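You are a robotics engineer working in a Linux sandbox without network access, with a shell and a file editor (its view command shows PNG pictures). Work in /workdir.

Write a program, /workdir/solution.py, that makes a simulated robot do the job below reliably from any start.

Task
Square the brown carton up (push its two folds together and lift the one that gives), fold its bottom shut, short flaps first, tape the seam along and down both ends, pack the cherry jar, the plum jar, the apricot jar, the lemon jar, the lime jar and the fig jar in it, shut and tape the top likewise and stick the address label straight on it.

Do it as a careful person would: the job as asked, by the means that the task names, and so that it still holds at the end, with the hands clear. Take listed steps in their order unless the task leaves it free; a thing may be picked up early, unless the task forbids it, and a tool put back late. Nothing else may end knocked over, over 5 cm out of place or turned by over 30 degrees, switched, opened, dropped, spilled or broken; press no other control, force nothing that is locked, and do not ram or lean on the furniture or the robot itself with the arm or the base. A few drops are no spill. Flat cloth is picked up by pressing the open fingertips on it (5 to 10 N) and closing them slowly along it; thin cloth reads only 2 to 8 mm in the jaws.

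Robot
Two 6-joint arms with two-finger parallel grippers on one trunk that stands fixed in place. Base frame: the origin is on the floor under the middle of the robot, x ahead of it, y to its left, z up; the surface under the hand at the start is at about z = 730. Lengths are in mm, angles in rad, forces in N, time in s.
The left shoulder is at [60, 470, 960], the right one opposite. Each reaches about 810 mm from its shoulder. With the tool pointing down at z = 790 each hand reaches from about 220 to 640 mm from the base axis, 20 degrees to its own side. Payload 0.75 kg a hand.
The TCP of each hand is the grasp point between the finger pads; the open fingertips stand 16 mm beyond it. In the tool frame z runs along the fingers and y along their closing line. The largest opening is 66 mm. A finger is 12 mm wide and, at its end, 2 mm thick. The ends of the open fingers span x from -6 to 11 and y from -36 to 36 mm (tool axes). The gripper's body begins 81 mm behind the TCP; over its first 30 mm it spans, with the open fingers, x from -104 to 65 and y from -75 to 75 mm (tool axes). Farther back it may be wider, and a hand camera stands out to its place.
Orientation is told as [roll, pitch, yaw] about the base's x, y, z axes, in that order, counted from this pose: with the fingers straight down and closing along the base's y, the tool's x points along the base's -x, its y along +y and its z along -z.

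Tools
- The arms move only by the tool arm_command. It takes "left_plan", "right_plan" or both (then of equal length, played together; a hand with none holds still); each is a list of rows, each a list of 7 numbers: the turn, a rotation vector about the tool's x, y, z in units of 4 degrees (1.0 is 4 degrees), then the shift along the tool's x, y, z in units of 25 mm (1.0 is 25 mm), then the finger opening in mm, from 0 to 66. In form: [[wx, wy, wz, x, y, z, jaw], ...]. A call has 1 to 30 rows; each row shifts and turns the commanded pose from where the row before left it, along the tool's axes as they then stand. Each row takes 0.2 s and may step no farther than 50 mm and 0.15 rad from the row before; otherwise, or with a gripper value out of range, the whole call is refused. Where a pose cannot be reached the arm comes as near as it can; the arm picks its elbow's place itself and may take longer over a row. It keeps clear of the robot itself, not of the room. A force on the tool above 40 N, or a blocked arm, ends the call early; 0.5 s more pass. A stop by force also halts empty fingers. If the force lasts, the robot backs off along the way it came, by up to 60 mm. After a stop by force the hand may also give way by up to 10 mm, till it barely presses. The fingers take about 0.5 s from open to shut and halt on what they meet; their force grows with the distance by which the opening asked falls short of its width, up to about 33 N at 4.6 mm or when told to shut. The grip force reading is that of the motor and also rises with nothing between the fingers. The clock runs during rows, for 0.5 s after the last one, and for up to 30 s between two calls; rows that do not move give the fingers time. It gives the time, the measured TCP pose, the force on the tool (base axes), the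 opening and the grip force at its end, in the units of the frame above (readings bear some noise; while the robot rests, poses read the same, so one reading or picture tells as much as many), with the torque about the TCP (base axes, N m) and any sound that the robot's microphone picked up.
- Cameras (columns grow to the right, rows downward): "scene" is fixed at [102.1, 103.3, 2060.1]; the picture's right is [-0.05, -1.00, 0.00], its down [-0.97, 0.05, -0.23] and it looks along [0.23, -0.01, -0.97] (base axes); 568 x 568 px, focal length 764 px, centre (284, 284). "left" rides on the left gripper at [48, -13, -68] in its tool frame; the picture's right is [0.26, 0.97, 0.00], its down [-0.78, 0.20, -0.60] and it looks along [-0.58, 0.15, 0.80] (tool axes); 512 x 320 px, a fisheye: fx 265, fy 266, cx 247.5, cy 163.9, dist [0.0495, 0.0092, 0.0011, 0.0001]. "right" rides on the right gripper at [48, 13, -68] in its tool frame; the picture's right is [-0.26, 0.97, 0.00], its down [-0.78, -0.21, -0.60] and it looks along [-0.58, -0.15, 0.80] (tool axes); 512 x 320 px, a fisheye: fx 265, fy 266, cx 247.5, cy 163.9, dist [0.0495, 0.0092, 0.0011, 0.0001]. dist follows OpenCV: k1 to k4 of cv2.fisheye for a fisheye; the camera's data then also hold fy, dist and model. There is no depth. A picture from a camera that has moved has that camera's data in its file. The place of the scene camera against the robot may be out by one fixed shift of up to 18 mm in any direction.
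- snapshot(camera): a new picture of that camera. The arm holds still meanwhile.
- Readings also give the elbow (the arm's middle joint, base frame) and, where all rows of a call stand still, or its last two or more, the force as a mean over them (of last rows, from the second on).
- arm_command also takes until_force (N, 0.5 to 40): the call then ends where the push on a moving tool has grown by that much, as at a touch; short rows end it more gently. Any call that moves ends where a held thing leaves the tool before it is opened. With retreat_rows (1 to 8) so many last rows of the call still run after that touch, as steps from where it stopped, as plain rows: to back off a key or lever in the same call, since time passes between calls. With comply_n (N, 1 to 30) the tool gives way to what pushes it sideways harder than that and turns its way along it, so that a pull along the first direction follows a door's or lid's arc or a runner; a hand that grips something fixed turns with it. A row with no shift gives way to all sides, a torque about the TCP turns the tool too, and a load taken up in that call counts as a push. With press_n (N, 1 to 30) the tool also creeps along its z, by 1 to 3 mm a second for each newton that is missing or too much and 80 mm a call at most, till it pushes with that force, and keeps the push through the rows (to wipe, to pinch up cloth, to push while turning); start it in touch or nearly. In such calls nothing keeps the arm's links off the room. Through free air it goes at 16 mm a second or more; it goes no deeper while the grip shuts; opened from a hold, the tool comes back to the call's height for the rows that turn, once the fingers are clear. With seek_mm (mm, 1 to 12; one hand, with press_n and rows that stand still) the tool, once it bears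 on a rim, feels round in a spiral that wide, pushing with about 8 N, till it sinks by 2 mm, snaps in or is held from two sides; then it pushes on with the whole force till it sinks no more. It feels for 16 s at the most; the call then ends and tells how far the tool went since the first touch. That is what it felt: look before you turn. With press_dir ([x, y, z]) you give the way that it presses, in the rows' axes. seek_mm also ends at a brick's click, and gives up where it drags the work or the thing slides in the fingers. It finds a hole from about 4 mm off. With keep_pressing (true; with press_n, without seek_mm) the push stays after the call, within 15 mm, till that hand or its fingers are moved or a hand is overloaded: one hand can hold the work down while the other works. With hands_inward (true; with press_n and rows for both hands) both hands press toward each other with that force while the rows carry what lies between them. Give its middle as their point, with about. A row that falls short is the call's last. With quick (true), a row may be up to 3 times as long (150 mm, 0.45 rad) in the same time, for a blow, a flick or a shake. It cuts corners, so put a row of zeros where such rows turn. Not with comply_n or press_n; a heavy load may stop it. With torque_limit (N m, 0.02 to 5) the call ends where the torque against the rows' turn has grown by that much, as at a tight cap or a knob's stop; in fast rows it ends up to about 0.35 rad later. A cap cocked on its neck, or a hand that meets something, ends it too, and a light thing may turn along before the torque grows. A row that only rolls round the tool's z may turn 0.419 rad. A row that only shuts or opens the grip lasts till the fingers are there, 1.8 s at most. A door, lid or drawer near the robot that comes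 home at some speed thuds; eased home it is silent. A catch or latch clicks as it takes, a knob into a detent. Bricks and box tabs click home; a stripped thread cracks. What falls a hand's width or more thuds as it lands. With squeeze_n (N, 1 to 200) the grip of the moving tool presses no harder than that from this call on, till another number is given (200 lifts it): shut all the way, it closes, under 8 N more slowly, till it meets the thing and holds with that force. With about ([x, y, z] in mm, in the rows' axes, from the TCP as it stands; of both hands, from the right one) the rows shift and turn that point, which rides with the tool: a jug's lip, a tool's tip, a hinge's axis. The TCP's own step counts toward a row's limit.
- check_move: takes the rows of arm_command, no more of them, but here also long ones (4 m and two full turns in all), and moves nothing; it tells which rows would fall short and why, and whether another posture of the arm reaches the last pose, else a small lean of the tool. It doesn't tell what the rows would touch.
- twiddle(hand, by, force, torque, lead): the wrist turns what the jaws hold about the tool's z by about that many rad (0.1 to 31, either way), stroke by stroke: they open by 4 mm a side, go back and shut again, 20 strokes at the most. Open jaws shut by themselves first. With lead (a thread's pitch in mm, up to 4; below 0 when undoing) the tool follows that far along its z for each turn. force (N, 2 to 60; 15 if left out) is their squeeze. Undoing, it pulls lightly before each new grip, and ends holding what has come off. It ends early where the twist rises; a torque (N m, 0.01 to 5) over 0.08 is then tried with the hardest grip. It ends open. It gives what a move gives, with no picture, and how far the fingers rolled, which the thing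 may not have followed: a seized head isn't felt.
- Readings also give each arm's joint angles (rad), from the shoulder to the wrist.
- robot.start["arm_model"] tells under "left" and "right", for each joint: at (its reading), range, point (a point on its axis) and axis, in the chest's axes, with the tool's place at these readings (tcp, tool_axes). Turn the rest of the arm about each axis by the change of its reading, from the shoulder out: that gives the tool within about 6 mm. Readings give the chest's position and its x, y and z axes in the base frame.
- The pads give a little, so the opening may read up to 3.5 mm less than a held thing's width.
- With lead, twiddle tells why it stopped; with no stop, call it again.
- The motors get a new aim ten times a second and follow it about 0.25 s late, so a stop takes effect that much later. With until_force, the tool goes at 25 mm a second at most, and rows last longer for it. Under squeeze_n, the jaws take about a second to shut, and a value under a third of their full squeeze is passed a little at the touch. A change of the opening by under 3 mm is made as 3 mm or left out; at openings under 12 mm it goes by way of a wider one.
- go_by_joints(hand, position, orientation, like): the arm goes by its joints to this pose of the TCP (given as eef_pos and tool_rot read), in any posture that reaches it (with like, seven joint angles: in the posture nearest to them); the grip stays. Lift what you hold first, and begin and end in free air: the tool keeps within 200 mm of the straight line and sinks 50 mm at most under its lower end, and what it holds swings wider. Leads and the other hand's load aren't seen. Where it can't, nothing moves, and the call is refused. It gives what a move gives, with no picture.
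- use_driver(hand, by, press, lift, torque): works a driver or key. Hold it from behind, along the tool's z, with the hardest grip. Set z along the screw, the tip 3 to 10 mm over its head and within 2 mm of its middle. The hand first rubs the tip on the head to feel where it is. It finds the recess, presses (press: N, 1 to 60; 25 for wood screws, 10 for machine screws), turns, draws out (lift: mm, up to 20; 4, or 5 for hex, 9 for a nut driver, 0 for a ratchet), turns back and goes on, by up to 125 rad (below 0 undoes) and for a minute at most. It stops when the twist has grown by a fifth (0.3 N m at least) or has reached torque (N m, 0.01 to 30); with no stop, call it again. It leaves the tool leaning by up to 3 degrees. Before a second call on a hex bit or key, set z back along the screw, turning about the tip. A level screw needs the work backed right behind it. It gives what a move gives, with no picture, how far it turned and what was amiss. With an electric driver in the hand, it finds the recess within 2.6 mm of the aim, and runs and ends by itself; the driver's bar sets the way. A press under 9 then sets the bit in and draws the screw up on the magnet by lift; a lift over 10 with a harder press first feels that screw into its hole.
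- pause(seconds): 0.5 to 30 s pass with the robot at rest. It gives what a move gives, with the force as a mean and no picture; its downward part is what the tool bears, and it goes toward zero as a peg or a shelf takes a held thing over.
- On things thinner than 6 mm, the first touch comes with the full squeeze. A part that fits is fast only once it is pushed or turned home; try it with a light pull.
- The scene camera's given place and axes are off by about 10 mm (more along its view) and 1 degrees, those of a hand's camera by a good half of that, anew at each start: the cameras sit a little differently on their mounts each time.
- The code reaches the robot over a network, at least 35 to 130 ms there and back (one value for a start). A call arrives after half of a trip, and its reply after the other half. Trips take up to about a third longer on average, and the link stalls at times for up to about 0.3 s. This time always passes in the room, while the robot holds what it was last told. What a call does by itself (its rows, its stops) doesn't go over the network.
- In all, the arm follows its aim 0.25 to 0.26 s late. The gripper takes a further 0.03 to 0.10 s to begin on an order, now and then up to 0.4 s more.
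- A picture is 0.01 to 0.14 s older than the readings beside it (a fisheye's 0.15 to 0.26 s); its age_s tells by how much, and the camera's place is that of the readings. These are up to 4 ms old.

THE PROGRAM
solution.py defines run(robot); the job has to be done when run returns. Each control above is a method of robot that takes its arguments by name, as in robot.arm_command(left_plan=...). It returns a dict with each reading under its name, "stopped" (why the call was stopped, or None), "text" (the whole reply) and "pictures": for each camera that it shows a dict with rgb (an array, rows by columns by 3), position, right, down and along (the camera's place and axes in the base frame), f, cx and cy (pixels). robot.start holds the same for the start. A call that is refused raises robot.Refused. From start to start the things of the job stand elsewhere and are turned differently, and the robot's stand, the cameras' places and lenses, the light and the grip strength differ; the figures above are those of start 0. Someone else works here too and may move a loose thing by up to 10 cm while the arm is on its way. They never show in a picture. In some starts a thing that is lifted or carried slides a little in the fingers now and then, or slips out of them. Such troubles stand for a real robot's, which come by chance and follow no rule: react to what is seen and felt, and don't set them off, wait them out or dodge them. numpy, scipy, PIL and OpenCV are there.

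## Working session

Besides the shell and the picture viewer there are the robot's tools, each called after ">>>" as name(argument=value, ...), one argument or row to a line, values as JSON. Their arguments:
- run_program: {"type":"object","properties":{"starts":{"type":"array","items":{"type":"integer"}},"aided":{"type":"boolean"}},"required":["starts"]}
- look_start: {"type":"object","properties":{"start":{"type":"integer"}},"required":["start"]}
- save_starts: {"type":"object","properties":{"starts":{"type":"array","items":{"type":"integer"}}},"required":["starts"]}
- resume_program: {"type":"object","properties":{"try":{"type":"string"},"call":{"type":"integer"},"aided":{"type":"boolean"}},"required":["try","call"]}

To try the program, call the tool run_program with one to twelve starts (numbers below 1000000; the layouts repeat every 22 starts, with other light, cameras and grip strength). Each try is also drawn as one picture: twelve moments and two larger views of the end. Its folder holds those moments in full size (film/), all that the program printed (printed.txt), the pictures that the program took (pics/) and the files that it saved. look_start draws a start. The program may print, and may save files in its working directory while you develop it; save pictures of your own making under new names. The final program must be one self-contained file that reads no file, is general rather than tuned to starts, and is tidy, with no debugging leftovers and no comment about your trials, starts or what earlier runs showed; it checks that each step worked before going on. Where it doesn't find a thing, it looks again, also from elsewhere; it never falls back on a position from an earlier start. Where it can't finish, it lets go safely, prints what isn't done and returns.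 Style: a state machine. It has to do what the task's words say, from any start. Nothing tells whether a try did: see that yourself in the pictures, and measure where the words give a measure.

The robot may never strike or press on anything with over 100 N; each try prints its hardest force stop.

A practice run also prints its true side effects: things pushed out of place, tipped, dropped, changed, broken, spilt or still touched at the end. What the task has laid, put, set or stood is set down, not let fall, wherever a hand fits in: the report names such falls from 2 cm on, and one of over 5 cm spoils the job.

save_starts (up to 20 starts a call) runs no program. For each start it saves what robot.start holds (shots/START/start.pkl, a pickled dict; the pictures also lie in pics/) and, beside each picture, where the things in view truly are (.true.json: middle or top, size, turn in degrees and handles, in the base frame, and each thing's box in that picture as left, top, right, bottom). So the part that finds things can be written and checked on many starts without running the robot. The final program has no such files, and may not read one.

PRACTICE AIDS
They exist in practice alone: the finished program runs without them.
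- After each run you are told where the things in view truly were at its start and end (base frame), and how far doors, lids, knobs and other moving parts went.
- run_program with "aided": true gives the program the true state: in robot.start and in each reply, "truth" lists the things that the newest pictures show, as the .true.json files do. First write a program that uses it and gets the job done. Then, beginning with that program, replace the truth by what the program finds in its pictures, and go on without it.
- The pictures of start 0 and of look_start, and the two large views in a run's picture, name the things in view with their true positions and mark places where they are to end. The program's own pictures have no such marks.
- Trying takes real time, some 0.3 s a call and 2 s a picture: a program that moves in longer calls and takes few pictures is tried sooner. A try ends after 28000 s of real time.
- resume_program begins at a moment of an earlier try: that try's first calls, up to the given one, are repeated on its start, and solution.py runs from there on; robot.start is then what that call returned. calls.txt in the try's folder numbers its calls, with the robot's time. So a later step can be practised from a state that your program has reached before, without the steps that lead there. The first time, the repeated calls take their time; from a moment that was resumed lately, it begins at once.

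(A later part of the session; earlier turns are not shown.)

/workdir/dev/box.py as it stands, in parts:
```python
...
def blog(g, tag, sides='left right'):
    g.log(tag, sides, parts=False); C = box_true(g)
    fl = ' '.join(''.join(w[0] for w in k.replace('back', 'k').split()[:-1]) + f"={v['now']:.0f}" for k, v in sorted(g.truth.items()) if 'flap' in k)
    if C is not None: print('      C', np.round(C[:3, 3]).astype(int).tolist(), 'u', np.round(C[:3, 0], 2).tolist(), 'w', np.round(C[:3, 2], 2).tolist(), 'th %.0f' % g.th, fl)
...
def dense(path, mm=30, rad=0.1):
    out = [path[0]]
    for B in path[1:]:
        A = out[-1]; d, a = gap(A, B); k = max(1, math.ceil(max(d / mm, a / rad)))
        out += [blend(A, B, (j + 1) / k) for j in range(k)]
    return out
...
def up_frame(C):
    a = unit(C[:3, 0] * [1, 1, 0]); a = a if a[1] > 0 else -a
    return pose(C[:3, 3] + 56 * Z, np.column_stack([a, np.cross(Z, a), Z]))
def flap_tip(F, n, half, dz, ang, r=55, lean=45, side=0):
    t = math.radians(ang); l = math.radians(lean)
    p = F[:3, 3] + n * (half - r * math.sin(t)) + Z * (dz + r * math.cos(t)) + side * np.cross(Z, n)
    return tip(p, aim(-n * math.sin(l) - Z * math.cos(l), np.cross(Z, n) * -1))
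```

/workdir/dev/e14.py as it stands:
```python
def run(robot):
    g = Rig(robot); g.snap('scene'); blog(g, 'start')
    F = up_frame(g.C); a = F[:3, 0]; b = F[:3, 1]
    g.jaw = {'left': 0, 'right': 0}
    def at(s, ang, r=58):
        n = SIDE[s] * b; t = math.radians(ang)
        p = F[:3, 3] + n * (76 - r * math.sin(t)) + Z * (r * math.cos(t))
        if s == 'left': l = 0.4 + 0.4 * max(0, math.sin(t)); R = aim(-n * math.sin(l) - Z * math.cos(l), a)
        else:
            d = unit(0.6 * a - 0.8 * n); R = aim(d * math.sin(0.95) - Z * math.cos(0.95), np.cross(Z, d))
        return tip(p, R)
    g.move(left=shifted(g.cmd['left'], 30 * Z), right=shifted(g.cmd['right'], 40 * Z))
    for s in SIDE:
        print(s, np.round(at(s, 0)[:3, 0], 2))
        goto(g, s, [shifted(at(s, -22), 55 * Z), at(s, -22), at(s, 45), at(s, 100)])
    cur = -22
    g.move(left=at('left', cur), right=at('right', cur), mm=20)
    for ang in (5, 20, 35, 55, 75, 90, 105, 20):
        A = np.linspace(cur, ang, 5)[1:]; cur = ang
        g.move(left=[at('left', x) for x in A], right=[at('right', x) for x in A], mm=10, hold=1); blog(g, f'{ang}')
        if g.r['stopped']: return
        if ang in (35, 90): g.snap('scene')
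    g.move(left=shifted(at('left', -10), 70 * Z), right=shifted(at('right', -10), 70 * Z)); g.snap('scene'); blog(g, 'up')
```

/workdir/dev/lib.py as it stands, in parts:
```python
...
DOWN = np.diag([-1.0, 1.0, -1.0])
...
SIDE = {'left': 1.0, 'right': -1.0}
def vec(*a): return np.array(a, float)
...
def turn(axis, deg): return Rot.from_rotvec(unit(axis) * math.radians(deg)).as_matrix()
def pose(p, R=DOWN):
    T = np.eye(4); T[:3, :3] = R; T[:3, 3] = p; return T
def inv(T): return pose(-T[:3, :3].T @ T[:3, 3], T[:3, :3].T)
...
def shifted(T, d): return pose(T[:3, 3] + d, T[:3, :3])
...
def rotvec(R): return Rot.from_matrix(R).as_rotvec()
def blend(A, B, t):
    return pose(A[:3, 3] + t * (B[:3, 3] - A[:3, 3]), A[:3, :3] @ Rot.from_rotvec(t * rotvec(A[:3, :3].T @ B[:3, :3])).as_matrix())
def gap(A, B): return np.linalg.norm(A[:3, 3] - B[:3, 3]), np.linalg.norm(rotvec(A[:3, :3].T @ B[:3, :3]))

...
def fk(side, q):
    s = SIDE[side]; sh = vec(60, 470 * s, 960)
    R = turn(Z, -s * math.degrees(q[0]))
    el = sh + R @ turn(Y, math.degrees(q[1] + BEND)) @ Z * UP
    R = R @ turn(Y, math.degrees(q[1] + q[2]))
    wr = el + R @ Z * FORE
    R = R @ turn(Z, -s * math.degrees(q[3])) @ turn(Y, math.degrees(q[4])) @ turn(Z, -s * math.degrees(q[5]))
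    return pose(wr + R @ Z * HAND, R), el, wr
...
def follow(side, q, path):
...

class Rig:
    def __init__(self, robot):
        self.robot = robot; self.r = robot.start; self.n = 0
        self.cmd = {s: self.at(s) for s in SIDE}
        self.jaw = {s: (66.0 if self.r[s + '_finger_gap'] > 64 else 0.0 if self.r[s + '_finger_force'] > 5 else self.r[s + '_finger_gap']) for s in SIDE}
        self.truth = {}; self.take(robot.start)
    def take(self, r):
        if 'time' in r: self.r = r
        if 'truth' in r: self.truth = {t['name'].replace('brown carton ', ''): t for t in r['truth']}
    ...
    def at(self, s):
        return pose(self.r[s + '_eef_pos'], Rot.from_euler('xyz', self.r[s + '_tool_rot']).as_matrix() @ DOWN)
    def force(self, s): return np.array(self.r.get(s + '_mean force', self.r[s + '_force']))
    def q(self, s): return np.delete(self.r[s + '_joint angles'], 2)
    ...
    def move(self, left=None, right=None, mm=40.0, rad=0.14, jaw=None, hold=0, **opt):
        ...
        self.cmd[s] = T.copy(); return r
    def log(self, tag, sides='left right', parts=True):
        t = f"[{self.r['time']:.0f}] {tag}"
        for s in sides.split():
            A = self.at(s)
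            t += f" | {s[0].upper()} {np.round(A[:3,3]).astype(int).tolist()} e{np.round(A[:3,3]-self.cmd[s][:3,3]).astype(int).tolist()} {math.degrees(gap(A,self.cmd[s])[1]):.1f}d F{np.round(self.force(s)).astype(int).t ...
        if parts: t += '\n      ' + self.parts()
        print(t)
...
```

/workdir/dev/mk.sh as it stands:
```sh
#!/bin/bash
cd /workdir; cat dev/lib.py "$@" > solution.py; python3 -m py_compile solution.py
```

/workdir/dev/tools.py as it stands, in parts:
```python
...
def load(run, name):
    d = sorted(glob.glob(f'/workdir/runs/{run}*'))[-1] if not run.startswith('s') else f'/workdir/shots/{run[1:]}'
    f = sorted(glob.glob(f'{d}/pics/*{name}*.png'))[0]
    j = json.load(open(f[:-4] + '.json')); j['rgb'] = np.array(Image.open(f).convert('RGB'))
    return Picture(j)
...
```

>>> resume_program(
  try="021_start0",
  call=82,
  aided=true,
)

```text
start 0: the program ran to its end; ended at 151 s after 17 calls; force stops 0; side effects: none; picture: runs/023_start0/film.png
truly, at the start (base frame, mm): cherry jar middle [352.0, -91.0, 753.0], turned 42.0 degrees; brown carton inside top [357.0, 255.0, 808.0], turned -90.0 degrees; plum jar middle [296.0, -181.0, 753.0], turned 144.0 degrees; apricot jar middle [512.0, -121.0, 753.0], turned -179.0 degrees; lemon jar middle [577.0, 97.0, 753.0], turned -28.0 degrees; lime jar middle [504.0, -38.0, 753.0], turned -81.0 degrees; fig jar middle [438.0, -191.0, 753.0], turned 176.0 degrees; address label middle [624.0, -114.0, 805.0], turned -76.0 degrees; brown carton back wall middle [406.0, 105.0, 741.0], turned to 178.0 degrees (shut 90.0, open 0.0); brown carton back bottom flap middle [312.0, 105.0, 741.0], turned to 0.0 degrees (shut 90.0, open 0.0); brown carton right wall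 middle [406.0, 75.0, 734.0], turned to 2.0 degrees (shut 90.0, open 0.0); brown carton right bottom flap middle [316.0, 75.0, 734.0], turned to -0.0 degrees (shut 90.0, open 0.0); brown carton back top flap middle [500.0, 105.0, 741.0], turned to 0.0 degrees (shut 90.0, open 0.0); brown carton left wall middle [407.0, 285.0, 738.0], turned to 2.0 degrees (shut 90.0, open 0.0); brown carton front bottom flap middle [313.0, 255.0, 732.0], turned to 0.0 degrees (shut 90.0, open 0.0); brown carton left bottom flap middle [317.0, 285.0, 738.0], turned to 0.0 degrees (shut 90.0, open 0.0)
truly, at the end (base frame, mm): brown carton middle [354.0, 161.0, 861.0], turned -136.0 degrees; cherry jar middle [352.0, -91.0, 753.0], turned 42.0 degrees; brown carton inside top [407.0, 105.0, 911.0], turned -136.0 degrees; plum jar middle [296.0, -181.0, 753.0], turned 144.0 degrees; apricot jar middle [512.0, -121.0, 753.0], turned -179.0 degrees; lemon jar middle [577.0, 97.0, 753.0], turned -28.0 degrees; lime jar middle [504.0, -38.0, 753.0], turned -81.0 degrees; fig jar middle [438.0, -191.0, 753.0], turned 176.0 degrees; address label middle [624.0, -114.0, 805.0], turned -76.0 degrees; brown carton back bottom flap middle [457.0, 43.0, 955.0], turned to -4.1 degrees (shut 90.0, open 0.0); brown carton front bottom flap middle [354.0, 161.0, 955.0], turned to -0.6 degrees (shut 90.0, open 0.0); brown carton right bottom flap middle [354.0, 51.0, 929.0], turned to 65.5 degrees (shut 90.0, open 0.0); brown carton left bottom flap middle [455.0, 154.0, 929.0], turned to 65.3 degrees (shut 90.0, open 0.0); brown carton back wall middle [455.0, 45.0, 861.0], turned to 93.1 degrees (shut 90.0, open 0.0); brown carton right wall middle [327.0, 28.0, 861.0], turned to 86.9 degrees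 (shut 90.0, open 0.0); brown carton left wall middle [482.0, 177.0, 861.0], turned to 86.9 degrees (shut 90.0, open 0.0)
truly, parts that move: brown carton back wall turns from 90 (shut) to 0 (open) degrees: 178 at the start, 92.6 to 178 on the way, 93.1 at the end; brown carton back bottom flap turns from 90 (shut) to 0 (open) degrees: 0 at the start, -4.1 to 0 on the way, -4.1 at the end; brown carton right wall turns from 90 (shut) to 0 (open) degrees: 2 at the start, 2 to 87.4 on the way, 86.9 at the end; brown carton right bottom flap turns from 90 (shut) to 0 (open) degrees: -0 at the start, -0 to 65.7 on the way, 65.5 at the end; brown carton back top flap turns from 90 (shut) to 0 (open) degrees: 0 at the start, 0 to 0 on the way, 0 at the end; brown carton left wall turns from 90 (shut) to 0 (open) degrees: 2 at the start, 2 to 87.4 on the way, 86.9 at the end; brown carton front bottom flap turns from 90 (shut) to 0 (open) degrees: 0 at the start, -1.5 to 0 on the way, -0.6 at the end; brown carton left bottom flap turns from 90 (shut) to 0 (open) degrees: 0 at the start, 0 to 65.3 on the way, 65.3 at the end
[127] start | L [442, 232, 1051] e[0, 0, 0] 0.0d F[-9, 3, -4] g0 | R [254, 63, 1031] e[0, 0, 0] 0.0d F[0, 0, -4] g0
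      C [345, 148, 861] u [0.72, 0.69, -0.0] w [0.0, -0.0, -1.0] th 87 kb=-4 fb=-2 lb=65 rb=66
left [-0.63  0.67 -0.39]
right [ 0.07 -0.58 -0.81]
[136] 5 | L [290, 207, 991] e[-2, 2, 1] 0.6d F[-3, 4, 0] g0 | R [396, 84, 1004] e[0, 0, 20] 1.8d F[-6, -6, -1] g0
      C [348, 146, 863] u [0.72, 0.69, 0.0] w [-0.02, 0.02, -1.0] th 87 kb=-4 fb=-0 lb=65 rb=66
[138] 20 | L [302, 194, 991] e[1, -1, 6] 0.3d F[0, -1, 3] g0 | R [386, 94, 1002] e[0, 0, 21] 1.9d F[-4, -6, -1] g0
      C [356, 138, 869] u [0.72, 0.69, -0.0] w [-0.07, 0.08, -0.99] th 87 kb=-4 fb=-0 lb=65 rb=66
[140] 35 | L [310, 185, 984] e[1, -1, 7] 0.3d F[0, 0, 3] g0 | R [377, 105, 996] e[0, 0, 22] 1.8d F[-5, -7, 0] g0
      C [361, 132, 873] u [0.73, 0.69, 0.0] w [-0.12, 0.12, -0.99] th 87 kb=-4 fb=-0 lb=65 rb=66
[142] 55 | L [320, 176, 969] e[2, -1, 7] 0.5d F[0, 0, 4] g0 | R [368, 116, 986] e[2, 1, 26] 2.2d F[0, -1, 2] g0
      C [370, 123, 876] u [0.73, 0.69, 0.0] w [-0.17, 0.18, -0.97] th 87 kb=-4 fb=-0 lb=65 rb=66
[143] 75 | L [326, 169, 954] e[2, -2, 11] 1.2d F[-1, 0, 7] g0 | R [363, 124, 968] e[2, 3, 27] 2.3d F[2, 1, 2] g0
      C [378, 115, 871] u [0.73, 0.69, -0.0] w [-0.17, 0.17, -0.97] th 87 kb=-4 fb=-0 lb=65 rb=66
[145] 90 | L [327, 168, 936] e[2, -1, 8] 0.4d F[0, -3, 3] g0 | R [361, 126, 954] e[2, 4, 28] 2.4d F[0, 2, 3] g0
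      C [394, 105, 861] u [0.67, 0.74, -0.0] w [0.0, -0.0, -1.0] th 87 kb=-4 fb=-1 lb=65 rb=66
[147] 105 | L [327, 170, 922] e[3, -1, 9] 0.6d F[-1, -1, 1] g0 | R [361, 128, 951] e[1, 7, 40] 4.1d F[1, 0, 9] g0
      C [395, 104, 862] u [0.67, 0.74, -0.0] w [-0.01, 0.0, -1.0] th 87 kb=-4 fb=-1 lb=65 rb=66
[150] 20 | L [301, 196, 977] e[0, 1, -8] 1.7d F[0, -1, -4] g0 | R [384, 98, 975] e[-2, 3, -6] 1.3d F[0, -1, -3] g0
      C [404, 103, 861] u [0.72, 0.69, 0.0] w [0.0, -0.0, -1.0] th 87 kb=-4 fb=-1 lb=65 rb=66
[151] up | L [282, 213, 1050] e[0, -3, -9] 1.5d F[1, 0, -4] g0 | R [406, 75, 1049] e[0, 2, -5] 1.6d F[-1, -1, -3] g0
      C [404, 103, 861] u [0.72, 0.69, -0.0] w [0.0, -0.0, -1.0] th 87 kb=-4 fb=-1 lb=65 rb=66
```

```bash
cd /workdir; cat > dev/e15.py <<'E'
def run(robot):
    g = Rig(robot); rng = np.random.default_rng(1); log = []
    def rec(): log.append({s: (g.cmd[s].copy(), g.q(s), g.force(s), g.r[s + '_moment'], g.at(s)) for s in SIDE})
    def rand(s):
        while True:
            p = vec(rng.uniform(280, 480), SIDE[s] * rng.uniform(110, 330), rng.uniform(930, 1050))
            R = turn(Z, rng.uniform(-50, 50) - 30 * SIDE[s]) @ turn(Y, -rng.uniform(-5, 40)) @ turn(X, rng.uniform(-20, 20)) @ DOWN
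            T = pose(p, R); q, m = follow(s, g.q(s), dense([g.cmd[s], T]))
            if m > 0.3 and abs(q[4]) > 0.4: return T
    rec()
    for i in range(14):
        G = {s: rand(s) for s in SIDE}; A = dict(g.cmd)
        for t in (0.08, 0.25, 1.0):
            g.move(**{s: blend(A[s], G[s], t) for s in SIDE}, mm=25, rad=0.1, hold=i % 2); rec()
    pickle.dump(log, open('fric.pkl', 'wb'))
E
sh dev/mk.sh dev/box.py dev/e15.py
```

```text
(no output)
```

>>> run_program(
  starts=[1,2,3],
)

```text
start 1: the program ran to its end; ended at 59 s after 42 calls; force stops 0; side effects: none; picture: runs/024_start1/film.png
truly, at the start (base frame, mm): cherry jar middle [369.0, -183.0, 753.0], turned -166.0 degrees; brown carton inside top [354.0, 252.0, 808.0], turned -98.0 degrees; plum jar middle [276.0, -180.0, 753.0], turned -146.0 degrees; apricot jar middle [588.0, -264.0, 753.0], turned -96.0 degrees; lemon jar middle [346.0, -39.0, 753.0], turned 119.0 degrees; lime jar middle [628.0, 62.0, 753.0], turned -9.0 degrees; fig jar middle [490.0, -48.0, 753.0], turned -12.0 degrees; address label middle [583.0, -122.0, 805.0], turned -90.0 degrees; brown carton back bottom flap middle [290.0, 109.0, 741.0], turned to 0.0 degrees (shut 90.0, open 0.0); brown carton back wall middle [383.0, 97.0, 741.0], turned to 178.0 degrees (shut 90.0, open 0.0); brown carton right bottom flap middle [290.0, 79.0, 734.0], turned to -0.0 degrees (shut 90.0, open 0.0); brown carton front bottom flap middle [310.0, 258.0, 732.0], turned to 0.0 degrees (shut 90.0, open 0.0); brown carton left bottom flap middle [318.0, 287.0, 738.0], turned to 0.0 degrees (shut 90.0, open 0.0); brown carton right wall middle [379.0, 67.0, 734.0], turned to 2.0 degrees (shut 90.0,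 open 0.0); brown carton left wall middle [407.0, 275.0, 738.0], turned to 2.0 degrees (shut 90.0, open 0.0); growing cup middle [295.0, -335.0, 752.0], turned -90.0 degrees
truly, at the end (base frame, mm): cherry jar middle [369.0, -183.0, 753.0], turned -166.0 degrees; brown carton inside top [354.0, 252.0, 808.0], turned -98.0 degrees; plum jar middle [276.0, -180.0, 753.0], turned -146.0 degrees; apricot jar middle [588.0, -264.0, 753.0], turned -96.0 degrees; lemon jar middle [346.0, -39.0, 753.0], turned 119.0 degrees; lime jar middle [628.0, 62.0, 753.0], turned -9.0 degrees; fig jar middle [490.0, -48.0, 753.0], turned -12.0 degrees; address label middle [583.0, -122.0, 805.0], turned -90.0 degrees; brown carton left wall middle [407.0, 275.0, 738.0], turned to 2.0 degrees (shut 90.0, open 0.0); brown carton left top flap middle [496.0, 263.0, 738.0], turned to 0.0 degrees (shut 90.0, open 0.0); brown carton left bottom flap middle [318.0, 287.0, 738.0], turned to 0.0 degrees (shut 90.0, open 0.0); brown carton front top flap middle [496.0, 232.0, 732.0], turned to 0.0 degrees (shut 90.0, open 0.0); growing cup middle [295.0, -335.0, 752.0], turned -90.0 degrees; brown carton front bottom flap middle [310.0, 258.0, 732.0], turned to 0.0 degrees (shut 90.0, open 0.0); growing cup middle [385.0, -335.0, 752.0], turned -90.0 degrees; chives name plate middle [280.0, -435.0, 754.0], turned -90.0 degrees
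truly, parts that move: brown carton back bottom flap turns from 90 (shut) to 0 (open) degrees: 0 at the start, 0 to 0 on the way, 0 at the end; brown carton back wall turns from 90 (shut) to 0 (open) degrees: 178 at the start, 178 to 178 on the way, 178 at the end; brown carton right bottom flap turns from 90 (shut) to 0 (open) degrees: -0 at the start, -0 to -0 on the way, -0 at the end; brown carton front bottom flap turns from 90 (shut) to 0 (open) degrees: 0 at the start, 0 to 0 on the way, 0 at the end; brown carton left bottom flap turns from 90 (shut) to 0 (open) degrees: 0 at the start, 0 to 0 on the way, 0 at the end; brown carton right wall turns from 90 (shut) to 0 (open) degrees: 2 at the start, 2 to 2 on the way, 2 at the end; brown carton left wall turns from 90 (shut) to 0 (open) degrees: 2 at the start, 2 to 2 on the way, 2 at the end; brown carton left top flap turns from 90 (shut) to 0 (open) degrees: 0 at the start, 0 to 0 on the way, 0 at the end

start 2: the program ran to its end; ended at 58 s after 42 calls; force stops 0; side effects: none; picture: runs/024_start2/film.png
truly, at the start (base frame, mm): cherry jar middle [335.0, -103.0, 753.0], turned 49.0 degrees; brown carton inside top [330.0, 270.0, 808.0], turned -90.0 degrees; plum jar middle [287.0, -218.0, 753.0], turned 89.0 degrees; apricot jar middle [558.0, 114.0, 753.0], turned 116.0 degrees; lemon jar middle [389.0, -187.0, 753.0], turned 42.0 degrees; lime jar middle [520.0, -44.0, 753.0], turned -99.0 degrees; fig jar middle [485.0, -200.0, 753.0], turned 46.0 degrees; address label middle [610.0, -110.0, 805.0], turned -90.0 degrees; brown carton back bottom flap middle [286.0, 120.0, 741.0], turned to 0.0 degrees (shut 90.0, open 0.0); brown carton back wall middle [380.0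, 120.0, 741.0], turned to 178.0 degrees (shut 90.0, open 0.0); brown carton right bottom flap middle [290.0, 90.0, 734.0], turned to -0.0 degrees (shut 90.0, open 0.0); brown carton right wall middle [380.0, 90.0, 734.0], turned to 2.0 degrees (shut 90.0, open 0.0); brown carton front bottom flap middle [286.0, 270.0, 732.0], turned to 0.0 degrees (shut 90.0, open 0.0); growing cup middle [295.0, -335.0, 752.0], turned -90.0 degrees; brown carton left bottom flap middle [290.0, 300.0, 738.0], turned to 0.0 degrees (shut 90.0, open 0.0); growing cup middle [385.0, -335.0, 752.0], turned -90.0 degrees
truly, at the end (base frame, mm): cherry jar middle [335.0, -103.0, 753.0], turned 49.0 degrees; brown carton inside top [330.0, 270.0, 808.0], turned -90.0 degrees; plum jar middle [287.0, -218.0, 753.0], turned 89.0 degrees; apricot jar middle [558.0, 114.0, 753.0], turned 116.0 degrees; lemon jar middle [389.0, -187.0, 753.0], turned 42.0 degrees; lime jar middle [520.0, -44.0, 753.0], turned -99.0 degrees; fig jar middle [485.0, -200.0, 753.0], turned 46.0 degrees; address label middle [610.0, -110.0, 805.0], turned -90.0 degrees; brown carton left wall middle [380.0, 300.0, 738.0], turned to 2.0 degrees (shut 90.0, open 0.0); brown carton left top flap middle [470.0, 300.0, 738.0], turned to 0.0 degrees (shut 90.0, open 0.0); brown carton front top flap middle [474.0, 270.0, 732.0], turned to 0.0 degrees (shut 90.0, open 0.0); brown carton left bottom flap middle [290.0, 300.0, 738.0], turned to 0.0 degrees (shut 90.0, open 0.0); growing cup middle [295.0, -335.0, 752.0], turned -90.0 degrees; brown carton front bottom flap middle [286.0, 270.0, 732.0], turned to 0.0 degrees (shut 90.0, open 0.0); growing cup middle [385.0, -335.0, 752.0], turned -90.0 degrees; brown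 carton back wall middle [380.0, 120.0, 741.0], turned to 178.0 degrees (shut 90.0, open 0.0)
truly, parts that move: brown carton back bottom flap turns from 90 (shut) to 0 (open) degrees: 0 at the start, 0 to 0 on the way, 0 at the end; brown carton back wall turns from 90 (shut) to 0 (open) degrees: 178 at the start, 178 to 178 on the way, 178 at the end; brown carton right bottom flap turns from 90 (shut) to 0 (open) degrees: -0 at the start, -0 to -0 on the way, -0 at the end; brown carton right wall turns from 90 (shut) to 0 (open) degrees: 2 at the start, 2 to 2 on the way, 2 at the end; brown carton front bottom flap turns from 90 (shut) to 0 (open) degrees: 0 at the start, 0 to 0 on the way, 0 at the end; brown carton left bottom flap turns from 90 (shut) to 0 (open) degrees: 0 at the start, 0 to 0 on the way, 0 at the end; brown carton left wall turns from 90 (shut) to 0 (open) degrees: 2 at the start, 2 to 2 on the way, 2 at the end; brown carton back top flap turns from 90 (shut) to 0 (open) degrees: 0 at the start, 0 to 0 on the way, 0 at the end

start 3: the program ran to its end; ended at 57 s after 42 calls; force stops 0; side effects: none; picture: runs/024_start3/film.png
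truly, at the start (base frame, mm): cherry jar middle [279.0, 0.0, 753.0], turned -156.0 degrees; brown carton inside top [398.0, 341.0, 808.0], turned -103.0 degrees; plum jar middle [320.0, -181.0, 753.0], turned 152.0 degrees; apricot jar middle [592.0, 182.0, 753.0], turned 25.0 degrees; lemon jar middle [371.0, -8.0, 753.0], turned 23.0 degrees; lime jar middle [478.0, 18.0, 753.0], turned -12.0 degrees; fig jar middle [509.0, -189.0, 753.0], turned 67.0 degrees; address label middle [626.0, -113.0, 805.0], turned -71.0 degrees; brown carton back bottom flap middle [322.0, 205.0, 741.0], turned to 0.0 degrees (shut 90.0, open 0.0); brown carton left bottom flap middle [365.0, 379.0, 738.0], turned to 0.0 degrees (shut 90.0, open 0.0); brown carton front bottom flap middle [355.0, 351.0, 732.0], turned to 0.0 degrees (shut 90.0, open 0.0); brown carton back wall middle [413.0, 184.0, 741.0], turned to 178.0 degrees (shut 90.0, open 0.0); brown carton left wall middle [453.0, 359.0, 738.0], turned to 2.0 degrees (shut 90.0, open 0.0); brown carton right bottom flap middle [319.0, 174.0, 734.0], turned to -0.0 degrees (shut 90.0, open 0.0); brown carton right wall middle [406.0, 154.0, 734.0], turned to 2.0 degrees (shut 90.0, open 0.0); brown carton left top flap middle [541.0, 339.0, 738.0], turned to 0.0 degrees (shut 90.0, open 0.0)
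truly, at the end (base frame, mm): cherry jar middle [279.0, 0.0, 753.0], turned -156.0 degrees; brown carton inside top [398.0, 341.0, 808.0], turned -103.0 degrees; plum jar middle [320.0, -181.0, 753.0], turned 152.0 degrees; apricot jar middle [592.0, 182.0, 753.0], turned 25.0 degrees; lemon jar middle [371.0, -8.0, 753.0], turned 23.0 degrees; lime jar middle [478.0, 18.0, 753.0], turned -12.0 degrees; fig jar middle [509.0, -189.0, 753.0], turned 67.0 degrees; address label middle [626.0, -113.0, 805.0], turned -71.0 degrees; brown carton back wall middle [413.0, 184.0, 741.0], turned to 178.0 degrees (shut 90.0, open 0.0); brown carton back bottom flap middle [322.0, 205.0, 741.0], turned to 0.0 degrees (shut 90.0, open 0.0); brown carton left wall middle [453.0, 359.0, 738.0], turned to 2.0 degrees (shut 90.0, open 0.0); brown carton right wall middle [406.0, 154.0, 734.0], turned to 2.0 degrees (shut 90.0, open 0.0); growing cup middle [295.0, -285.0, 752.0], turned -90.0 degrees; brown carton front bottom flap middle [355.0, 351.0, 732.0], turned to 0.0 degrees (shut 90.0, open 0.0); brown carton left bottom flap middle [365.0, 379.0, 738.0], turned to 0.0 degrees (shut 90.0, open 0.0); brown carton right bottom flap middle [319.0, 174.0, 734.0], turned to -0.0 degrees (shut 90.0, open 0.0)
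truly, parts that move: brown carton back bottom flap turns from 90 (shut) to 0 (open) degrees: 0 at the start, 0 to 0 on the way, 0 at the end; brown carton left bottom flap turns from 90 (shut) to 0 (open) degrees: 0 at the start, 0 to 0 on the way, 0 at the end; brown carton front bottom flap turns from 90 (shut) to 0 (open) degrees: 0 at the start, 0 to 0 on the way, 0 at the end; brown carton back wall turns from 90 (shut) to 0 (open) degrees: 178 at the start, 178 to 178 on the way, 178 at the end; brown carton left wall turns from 90 (shut) to 0 (open) degrees: 2 at the start, 2 to 2 on the way, 2 at the end; brown carton right bottom flap turns from 90 (shut) to 0 (open) degrees: -0 at the start, -0 to -0 on the way, -0 at the end; brown carton right wall turns from 90 (shut) to 0 (open) degrees: 2 at the start, 2 to 2 on the way, 2 at the end; brown carton left top flap turns from 90 (shut) to 0 (open) degrees: 0 at the start, 0 to 0 on the way, 0 at the end
```

```bash
cd /workdir; ls runs/02[4-6]*
```

```text
runs/024_start1:
calls.txt
film
film.png
fric.pkl
pics
printed.txt
solution.py

runs/024_start2:
calls.txt
film
film.png
fric.pkl
pics
printed.txt
solution.py

runs/024_start3:
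calls.txt
film
film.png
fric.pkl
pics
printed.txt
solution.py
```

```bash
cd /workdir; cat > dev/fric.py <<'E'
import sys; sys.path.insert(0,'dev')
from lib import *
import matplotlib; matplotlib.use('Agg'); import matplotlib.pyplot as plt
fig,ax=plt.subplots(6,3,figsize=(13,11))
for k,st in enumerate((1,2,3)):
    log=pickle.load(open(f'runs/024_start{st}/fric.pkl','rb'))
    for s,c in (('left','b'),('right','r')):
        Qm=np.array([l[s][1] for l in log]); Qc=np.array([follow(s,l[s][1],[l[s][0]])[0] for l in log])
        E=np.degrees(Qm-Qc); D=np.degrees(np.diff(Qc,axis=0))
        if k==0: print(np.round(np.abs([fk(s,l[s][1])[0][:3,3]-l[s][4][:3,3] for l in log]).max(0),1))
        for j in range(6): ax[j,k].plot(np.clip(D[:,j],-12,12),E[1:,j],c+'.'); ax[j,k].grid(True)
plt.tight_layout(); plt.savefig('v/a.png',dpi=80)
E
python3 dev/fric.py
```

```text
Traceback (most recent call last):
  File "/workdir/dev/fric.py", line 3, in <module>
    import matplotlib; matplotlib.use('Agg'); import matplotlib.pyplot as plt
    ^^^^^^^^^^^^^^^^^
ModuleNotFoundError: No module named 'matplotlib'
```

View /workdir/v/a.png

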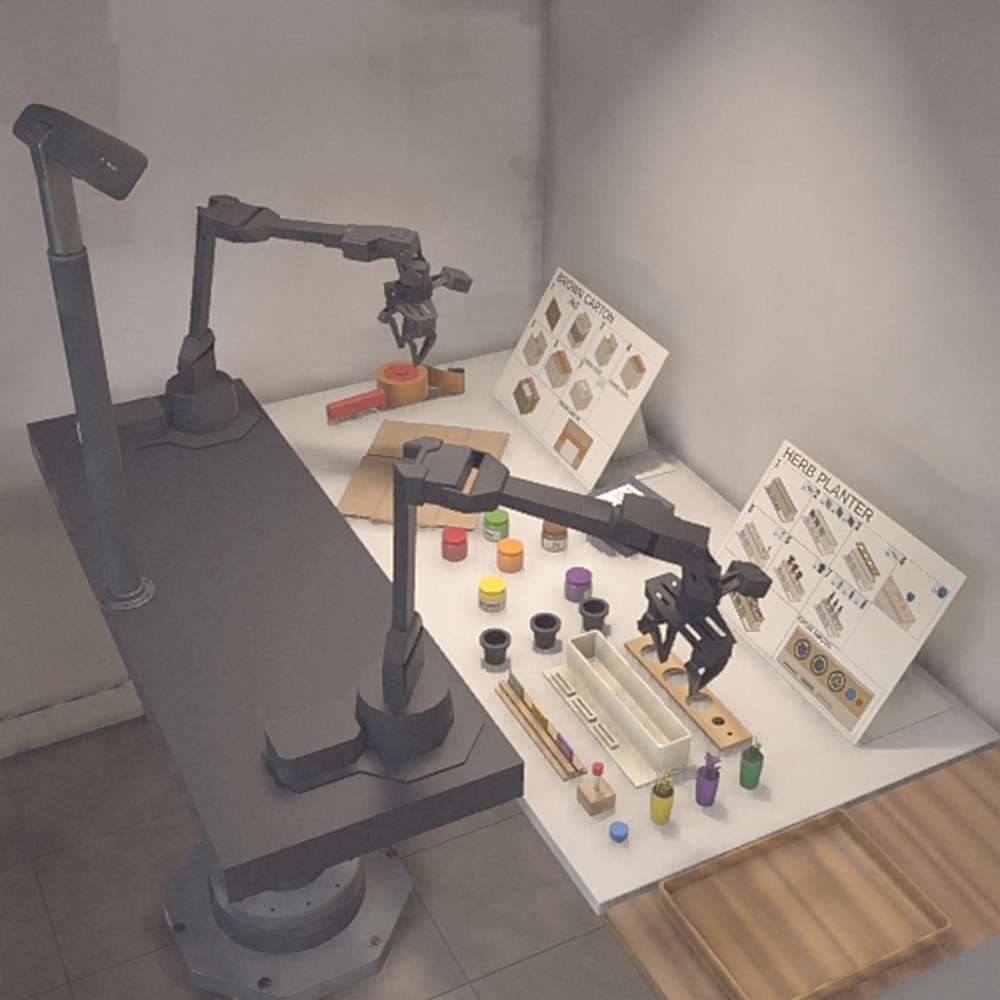

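```bash
cd /workdir; cat > dev/fric.py <<'E'
import sys; sys.path.insert(0,'dev')
from lib import *
from scipy.optimize import least_squares
for k,st in enumerate((1,2,3)):
    log=pickle.load(open(f'runs/024_start{st}/fric.pkl','rb'))
    for s in SIDE:
        Qm=np.degrees([l[s][1] for l in log]); Qc=np.degrees([follow(s,l[s][1],[l[s][0]])[0] for l in log])
        o=[]
        for j in range(6):
            def res(p): return np.clip(Qm[:-1,j],Qc[1:,j]+p[1]-p[0],Qc[1:,j]+p[1]+p[0])-Qm[1:,j]
            r=least_squares(res,[0.5,0],loss='soft_l1',f_scale=0.1); o.append('%.2f%+.2f(%.2f)'%(*r.x,res(r.x).std()))
        print(st,s[0],' '.join(o))
        if st==1 and s=='left':
            for j in (1,2): print(np.round((Qm-Qc)[1:25,j],1), '\n', np.round(np.diff(Qc[:25,j])))
E
python3 dev/fric.py
```

```text
1 l 0.23-0.05(0.13) 1.06+0.38(0.19) 0.46+0.10(0.17) 0.18+0.30(0.25) 0.24+0.01(0.21) 0.23-0.19(0.22)
[ 1.4  1.2  1.1  1.   1.2 -0.2 -0.8 -1.  -0.5  0.   1.2  1.5  1.5  1.7
  1.3  1.6  1.4  1.1  1.1  1.1 -0.8 -0.7 -0.6 -0.5] 
 [-2. -3. -5. -0. -0.  1.  1.  3. 11. -1. -1. -3. -1. -2. -2. -1. -2. -5.
 -1. -1.  9.  1.  2. 16.]
[-0.4 -0.3 -0.5 -0.1  0.3  0.5  0.6  0.7  0.3 -0.  -0.   0.3 -0.4 -0.6
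 -0.2 -0.5 -0.4 -0.3 -0.1 -0.2  0.8  0.8  0.7  0.2] 
 [  4.   7.  23.  -0.  -1.  -5.  -2.  -4. -18.   0.   0.  -0.   1.   3.
   6.   1.   1.   3.   1.   2.  -3.  -1.  -3. -23.]
1 r 0.19-0.18(0.17) 1.07+0.17(0.27) 0.50+0.20(0.15) 0.19+0.32(0.26) 0.28-0.03(0.22) 0.25-0.31(0.31)
2 l 0.24-0.03(0.14) 0.96+0.39(0.26) 0.59+0.01(0.21) 0.17+0.31(0.24) 0.30+0.07(0.18) 0.13-0.24(0.24)
2 r 0.18-0.09(0.19) 0.99+0.35(0.30) 0.51-0.03(0.19) 0.19+0.33(0.22) 0.21+0.16(0.21) 0.26-0.22(0.26)
3 l 0.18+0.12(0.13) 1.05+0.40(0.28) 0.42+0.08(0.34) 0.11-0.23(0.25) 0.21+0.02(0.26) 0.23+0.11(0.24)
3 r 0.27-0.31(0.20) 1.10+0.19(0.40) 0.63+0.23(0.31) 0.18+0.66(0.28) 0.32+0.02(0.32) 0.31-0.45(0.40)
```

```bash
cd /workdir
python3 - <<'E'
s=open('/workdir/dev/lib.py').read()
a=s.index('class Rig:'); b=s.index('    def log(self')
new='''PLAY = np.radians([0.22, 1.05, 0.52, 0.17, 0.26, 0.24]); SAG = np.radians([0, 0.3, 0.1, 0, 0, 0])
class Rig:
    def __init__(self, robot):
        self.robot = robot; self.r = robot.start; self.n = 0
        self.cmd = {}; self.sent = {}; self.way = {}; self.want = {}; self.sag = {s: SAG.copy() for s in SIDE}
        for s in SIDE: self.resync(s)
        self.jaw = {s: (66.0 if self.r[s + '_finger_gap'] > 64 else 0.0 if self.r[s + '_finger_force'] > 5 else self.r[s + '_finger_gap']) for s in SIDE}
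        self.truth = {}; self.take(robot.start)
        for s, T in globals().get('SENT', {}).items(): self.sent[s] = np.array(T)
    def resync(self, s, sent=None):
        self.cmd[s] = self.at(s); self.sent[s] = self.at(s) if sent is None else sent; self.way[s] = np.zeros(6); self.want[s] = self.q(s)
    def take(self, r):
        if 'time' in r: self.r = r
        if 'truth' in r: self.truth = {t['name'].replace('brown carton ', ''): t for t in r['truth']}
        return r
    def at(self, s):
        return pose(self.r[s + '_eef_pos'], Rot.from_euler('xyz', self.r[s + '_tool_rot']).as_matrix() @ DOWN)
    def force(self, s): return np.array(self.r.get(s + '_mean force', self.r[s + '_force']))
    def q(self, s): return np.delete(self.r[s + '_joint angles'], 2)
    def snap(self, c):
        return self.take(self.robot.snapshot(camera=c))['pictures'][c]
    def steps(self, A, B, mm, rad):
        d, a = gap(A, B); return max(1, math.ceil(max(d / mm, a / rad) - 1e-6))
    def lead(self, s, T):
        q, m = follow(s, self.want[s], [T])
        if m < 0: print('  !! path fails', s, round(m, 2), None if q is None else np.round(q, 2))
        if q is None: return T
        self.way[s] = np.clip(self.way[s] + (q - self.want[s]) / np.maximum(0.004, PLAY / 4), -1, 1); self.want[s] = q
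        return T @ inv(fk(s, q)[0]) @ fk(s, q + PLAY * self.way[s] - self.sag[s])[0]
    def move(self, left=None, right=None, mm=35.0, rad=0.11, jaw=None, hold=0, **opt):
        goal = {s: ([g] if isinstance(g, np.ndarray) else list(g)) for s, g in (('left', left), ('right', right)) if g is not None}
        n = max(map(len, goal.values()))
        for s, g in goal.items(): g += [g[-1]] * (n - len(g))
        for s in goal:
            if jaw is not None: self.jaw[s] = jaw.get(s, self.jaw[s]) if isinstance(jaw, dict) else jaw
        path = {s: [self.cmd[s]] for s in goal}
        for i in range(n):
            k = max(self.steps(path[s][-1], goal[s][i], mm, rad) for s in goal)
            for s in goal:
                A = path[s][-1]; path[s] += [blend(A, goal[s][i], (j + 1) / k) for j in range(k)]
        led = {s: [self.sent[s]] for s in goal}
        for i in range(1, len(path[next(iter(goal))])):
            nxt = {s: self.lead(s, path[s][i]) for s in goal}
            k = max(self.steps(led[s][-1], nxt[s], 49, 0.148) for s in goal)
            for s in goal:
                A = led[s][-1]; led[s] += [blend(A, nxt[s], (j + 1) / k) for j in range(k)]
        for s in goal: led[s] += [led[s][-1]] * hold; self.cmd[s] = path[s][-1]
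        total = len(led[next(iter(goal))]) - 1
        for a in range(0, total, 30):
            plan = {}
            for s in goal:
                P = led[s][a:a + 31]; rows = []
                for A, B in zip(P, P[1:]):
                    D = inv(A) @ B
                    rows.append([*(np.degrees(rotvec(D[:3, :3])) / 4), *(D[:3, 3] / 25), self.jaw[s]])
                plan[s + '_plan'] = np.round(rows, 5).tolist(); self.sent[s] = P[-1]
            r = self.take(self.robot.arm_command(**plan, **opt)); self.n += 1
            odd = [l for l in r['text'].split('\\n') if not l.startswith(('left_', 'right_', 'chest', 'time', 'left joints allow', 'right joints allow', 'hardest press', 'stops so far'))]
            if odd: print('  note:', [o[:170] for o in odd])
            self.failed = bool(r['stopped'] or any('short' in l for l in odd))
            if self.failed:
                for s in goal: self.resync(s)
                break
        return r
    def grip(self, s, w, **opt): return self.move(**{s: self.cmd[s]}, jaw=w, **opt)
    def joints(self, s, T, like=None):
        kw = {} if like is None else {'like': np.insert(like, 2, 0).tolist()}
        r = self.take(self.robot.go_by_joints(hand=s, position=T[:3, 3].tolist(), orientation=Rot.from_matrix(T[:3, :3] @ DOWN.T).as_euler('xyz').tolist(), **kw))
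        self.resync(s, T.copy()); return r
    def done(self): print('SENT =', {s: np.round(T, 5).tolist() for s, T in self.sent.items()}, file=open('sent.py', 'w'))
'''
open('/workdir/dev/lib.py','w').write(s[:a]+new+s[b:])
s=open('/workdir/dev/e14.py').read()
s=s.replace("def at(s, ang, r=58)","def at(s, ang, r=55)").replace("    g.move(left=shifted(g.cmd['left'], 30 * Z), right=shifted(g.cmd['right'], 40 * Z))","    g.sent = {s: shifted(flap_tip(F, SIDE[s] * a, 105, -4, -10), 70 * Z) for s in SIDE}\n    for s in SIDE: g.joints(s, shifted(g.at(s), 30 * Z), g.q(s))")+"    g.done()\n"
open('/workdir/dev/e14.py','w').write(s)
E
sh dev/mk.sh dev/box.py dev/e14.py
```

```text
(no output)
```

>>> resume_program(
  try="021_start0",
  call=82,
  aided=true,
)

```text
start 0: the program ran to its end; ended at 146 s after 12 calls; force stops 0; side effects: pc carton is still touched; pc carton back bottom is still touched; pc carton front bottom is still touched; picture: runs/025_start0/film.png
truly, at the start (base frame, mm): cherry jar middle [352.0, -91.0, 753.0], turned 42.0 degrees; brown carton inside top [357.0, 255.0, 808.0], turned -90.0 degrees; plum jar middle [296.0, -181.0, 753.0], turned 144.0 degrees; apricot jar middle [512.0, -121.0, 753.0], turned -179.0 degrees; lemon jar middle [577.0, 97.0, 753.0], turned -28.0 degrees; lime jar middle [504.0, -38.0, 753.0], turned -81.0 degrees; fig jar middle [438.0, -191.0, 753.0], turned 176.0 degrees; address label middle [624.0, -114.0, 805.0], turned -76.0 degrees; brown carton back wall middle [406.0, 105.0, 741.0], turned to 178.0 degrees (shut 90.0, open 0.0); brown carton back bottom flap middle [312.0, 105.0, 741.0], turned to 0.0 degrees (shut 90.0, open 0.0); brown carton right wall middle [406.0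, 75.0, 734.0], turned to 2.0 degrees (shut 90.0, open 0.0); brown carton right bottom flap middle [316.0, 75.0, 734.0], turned to -0.0 degrees (shut 90.0, open 0.0); brown carton back top flap middle [500.0, 105.0, 741.0], turned to 0.0 degrees (shut 90.0, open 0.0); brown carton left wall middle [407.0, 285.0, 738.0], turned to 2.0 degrees (shut 90.0, open 0.0); brown carton front bottom flap middle [313.0, 255.0, 732.0], turned to 0.0 degrees (shut 90.0, open 0.0); brown carton left bottom flap middle [317.0, 285.0, 738.0], turned to 0.0 degrees (shut 90.0, open 0.0)
truly, at the end (base frame, mm): brown carton middle [323.0, 169.0, 861.0], turned -125.0 degrees; cherry jar middle [352.0, -91.0, 753.0], turned 42.0 degrees; brown carton inside top [386.0, 124.0, 910.0], turned -125.0 degrees; plum jar middle [296.0, -181.0, 753.0], turned 144.0 degrees; apricot jar middle [512.0, -121.0, 753.0], turned -179.0 degrees; lemon jar middle [577.0, 97.0, 753.0], turned -28.0 degrees; lime jar middle [504.0, -38.0, 753.0], turned -81.0 degrees; fig jar middle [438.0, -191.0, 753.0], turned 176.0 degrees; address label middle [624.0, -114.0, 805.0], turned -76.0 degrees; brown carton back bottom flap middle [447.0, 81.0, 954.0], turned to 4.0 degrees (shut 90.0, open 0.0); brown carton front bottom flap middle [324.0, 168.0, 955.0], turned to 1.5 degrees (shut 90.0, open 0.0); brown carton left bottom flap middle [428.0, 183.0, 929.0], turned to 65.4 degrees (shut 90.0, open 0.0); brown carton back wall middle [448.0, 80.0, 860.0], turned to 90.1 degrees (shut 90.0, open 0.0); brown carton right bottom flap middle [344.0, 66.0, 928.0], turned to 65.7 degrees (shut 90.0, open 0.0); brown carton left wall middle [447.0, 212.0, 861.0], turned to 89.9 degrees (shut 90.0, open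 0.0); brown carton right wall middle [324.0, 37.0, 861.0], turned to 89.9 degrees (shut 90.0, open 0.0)
truly, parts that move: brown carton back wall turns from 90 (shut) to 0 (open) degrees: 178 at the start, 90.1 to 178 on the way, 90.1 at the end; brown carton back bottom flap turns from 90 (shut) to 0 (open) degrees: 0 at the start, -3.8 to 6.5 on the way, 4 at the end; brown carton right wall turns from 90 (shut) to 0 (open) degrees: 2 at the start, 2 to 89.9 on the way, 89.9 at the end; brown carton right bottom flap turns from 90 (shut) to 0 (open) degrees: -0 at the start, -0 to 65.7 on the way, 65.7 at the end; brown carton back top flap turns from 90 (shut) to 0 (open) degrees: 0 at the start, 0 to 0 on the way, 0 at the end; brown carton left wall turns from 90 (shut) to 0 (open) degrees: 2 at the start, 2 to 89.9 on the way, 89.9 at the end; brown carton front bottom flap turns from 90 (shut) to 0 (open) degrees: 0 at the start, -1.5 to 6.4 on the way, 1.5 at the end; brown carton left bottom flap turns from 90 (shut) to 0 (open) degrees: 0 at the start, 0 to 65.6 on the way, 65.4 at the end
[127] start | L [442, 232, 1051] e[0, 0, 0] 0.0d F[-9, 3, -4] g0 | R [254, 63, 1031] e[0, 0, 0] 0.0d F[0, 0, -4] g0
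      C [345, 148, 861] u [0.72, 0.69, -0.0] w [0.0, -0.0, -1.0] th 87 kb=-4 fb=-2 lb=65 rb=66
left [-0.63  0.67 -0.39]
right [ 0.07 -0.58 -0.81]
[138] 5 | L [290, 207, 978] e[-2, 2, -9] 1.7d F[-2, 2, 2] g0 | R [400, 80, 964] e[4, -4, -17] 1.6d F[-5, -8, 0] g0
      C [349, 145, 861] u [0.72, 0.69, -0.0] w [0.0, -0.0, -1.0] th 88 kb=0 fb=2 lb=65 rb=66
[140] 20 | L [296, 200, 970] e[-4, 4, -13] 2.6d F[-5, 4, 4] g0 | R [405, 83, 964] e[19, -11, -14] 2.2d F[0, -14, 1] g0
      C [355, 140, 861] u [0.7, 0.71, 0.0] w [0.0, -0.0, -1.0] th 90 kb=6 fb=6 lb=66 rb=66
[142] 35 | L [300, 194, 961] e[-8, 6, -14] 3.1d F[-14, 12, 5] g0 | R [415, 84, 964] e[38, -19, -7] 4.2d F[12, -10, 6] g0
      C [364, 137, 861] u [0.66, 0.75, -0.0] w [0.0, -0.0, -1.0] th 90 kb=6 fb=6 lb=66 rb=66
[143] 55 | L [308, 184, 946] e[-9, 5, -15] 3.1d F[-15, 13, 7] g0 | R [430, 79, 964] e[61, -34, 6] 6.8d F[18, -14, 12] g0
      C [376, 128, 861] u [0.61, 0.79, -0.0] w [0.0, -0.0, -1.0] th 90 kb=6 fb=6 lb=66 rb=66
  note: ['stopped in row 5 (right hand): the arm was blocked; the commanded pose is now the measured one']
[146] 75 | L [313, 178, 928] e[0, 0, 0] 0.0d F[-3, 3, 5] g0 | R [441, 77, 963] e[0, 0, 0] 0.0d F[1, 0, 1] g0
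      C [385, 125, 861] u [0.58, 0.82, -0.0] w [-0.0, 0.0, -1.0] th 90 kb=4 fb=2 lb=65 rb=66
```

```bash
cd /workdir
sed -i 's/self.resync(s, T.copy()); return r/self.resync(s); return r/' dev/lib.py
cat > dev/e16.py <<'E'
def run(robot):
    g = Rig(robot); g.snap('scene'); blog(g, 'start')
    F = up_frame(g.C); a = F[:3, 0]
    g.jaw = {'left': 0, 'right': 0}
    for s in SIDE: g.joints(s, shifted(g.at(s), 10 * Z), g.q(s))
    def at(s, ang, lean=45): return flap_tip(F, SIDE[s] * a, 106, -4, ang, 55, lean)
    g.move(left=at('left', 40), right=at('right', 40), mm=20); blog(g, 'over')
    for ang, lean, wait in ((90, 42, 0), (120, 36, 0), (120, 36, 6), (40, 45, 0), (120, 36, 0), (140, 33, 0), (155, 30, 0), (155, 30, 6), (100, 40, 0), (40, 45, 0), (40, 45, 6)):
        if wait: g.take(robot.pause(seconds=wait))
        else: g.move(left=[at('left', 95, 40)] * (ang == 120 and g.cmd['left'][2, 3] > 950) + [at('left', ang, lean)], right=[at('right', 95, 40)] * (ang == 120 and g.cmd['left'][2, 3] > 950) + [at('right', ang, lean)], mm=10, hold=1)
        blog(g, f'{ang} {wait}')
        if g.r.get('stopped'): break
    g.move(left=shifted(at('left', -10), 70 * Z), right=shifted(at('right', -10), 70 * Z)); g.snap('scene'); blog(g, 'up'); g.done()
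E
sh dev/mk.sh dev/box.py dev/e16.py
```

```text
(no output)
```

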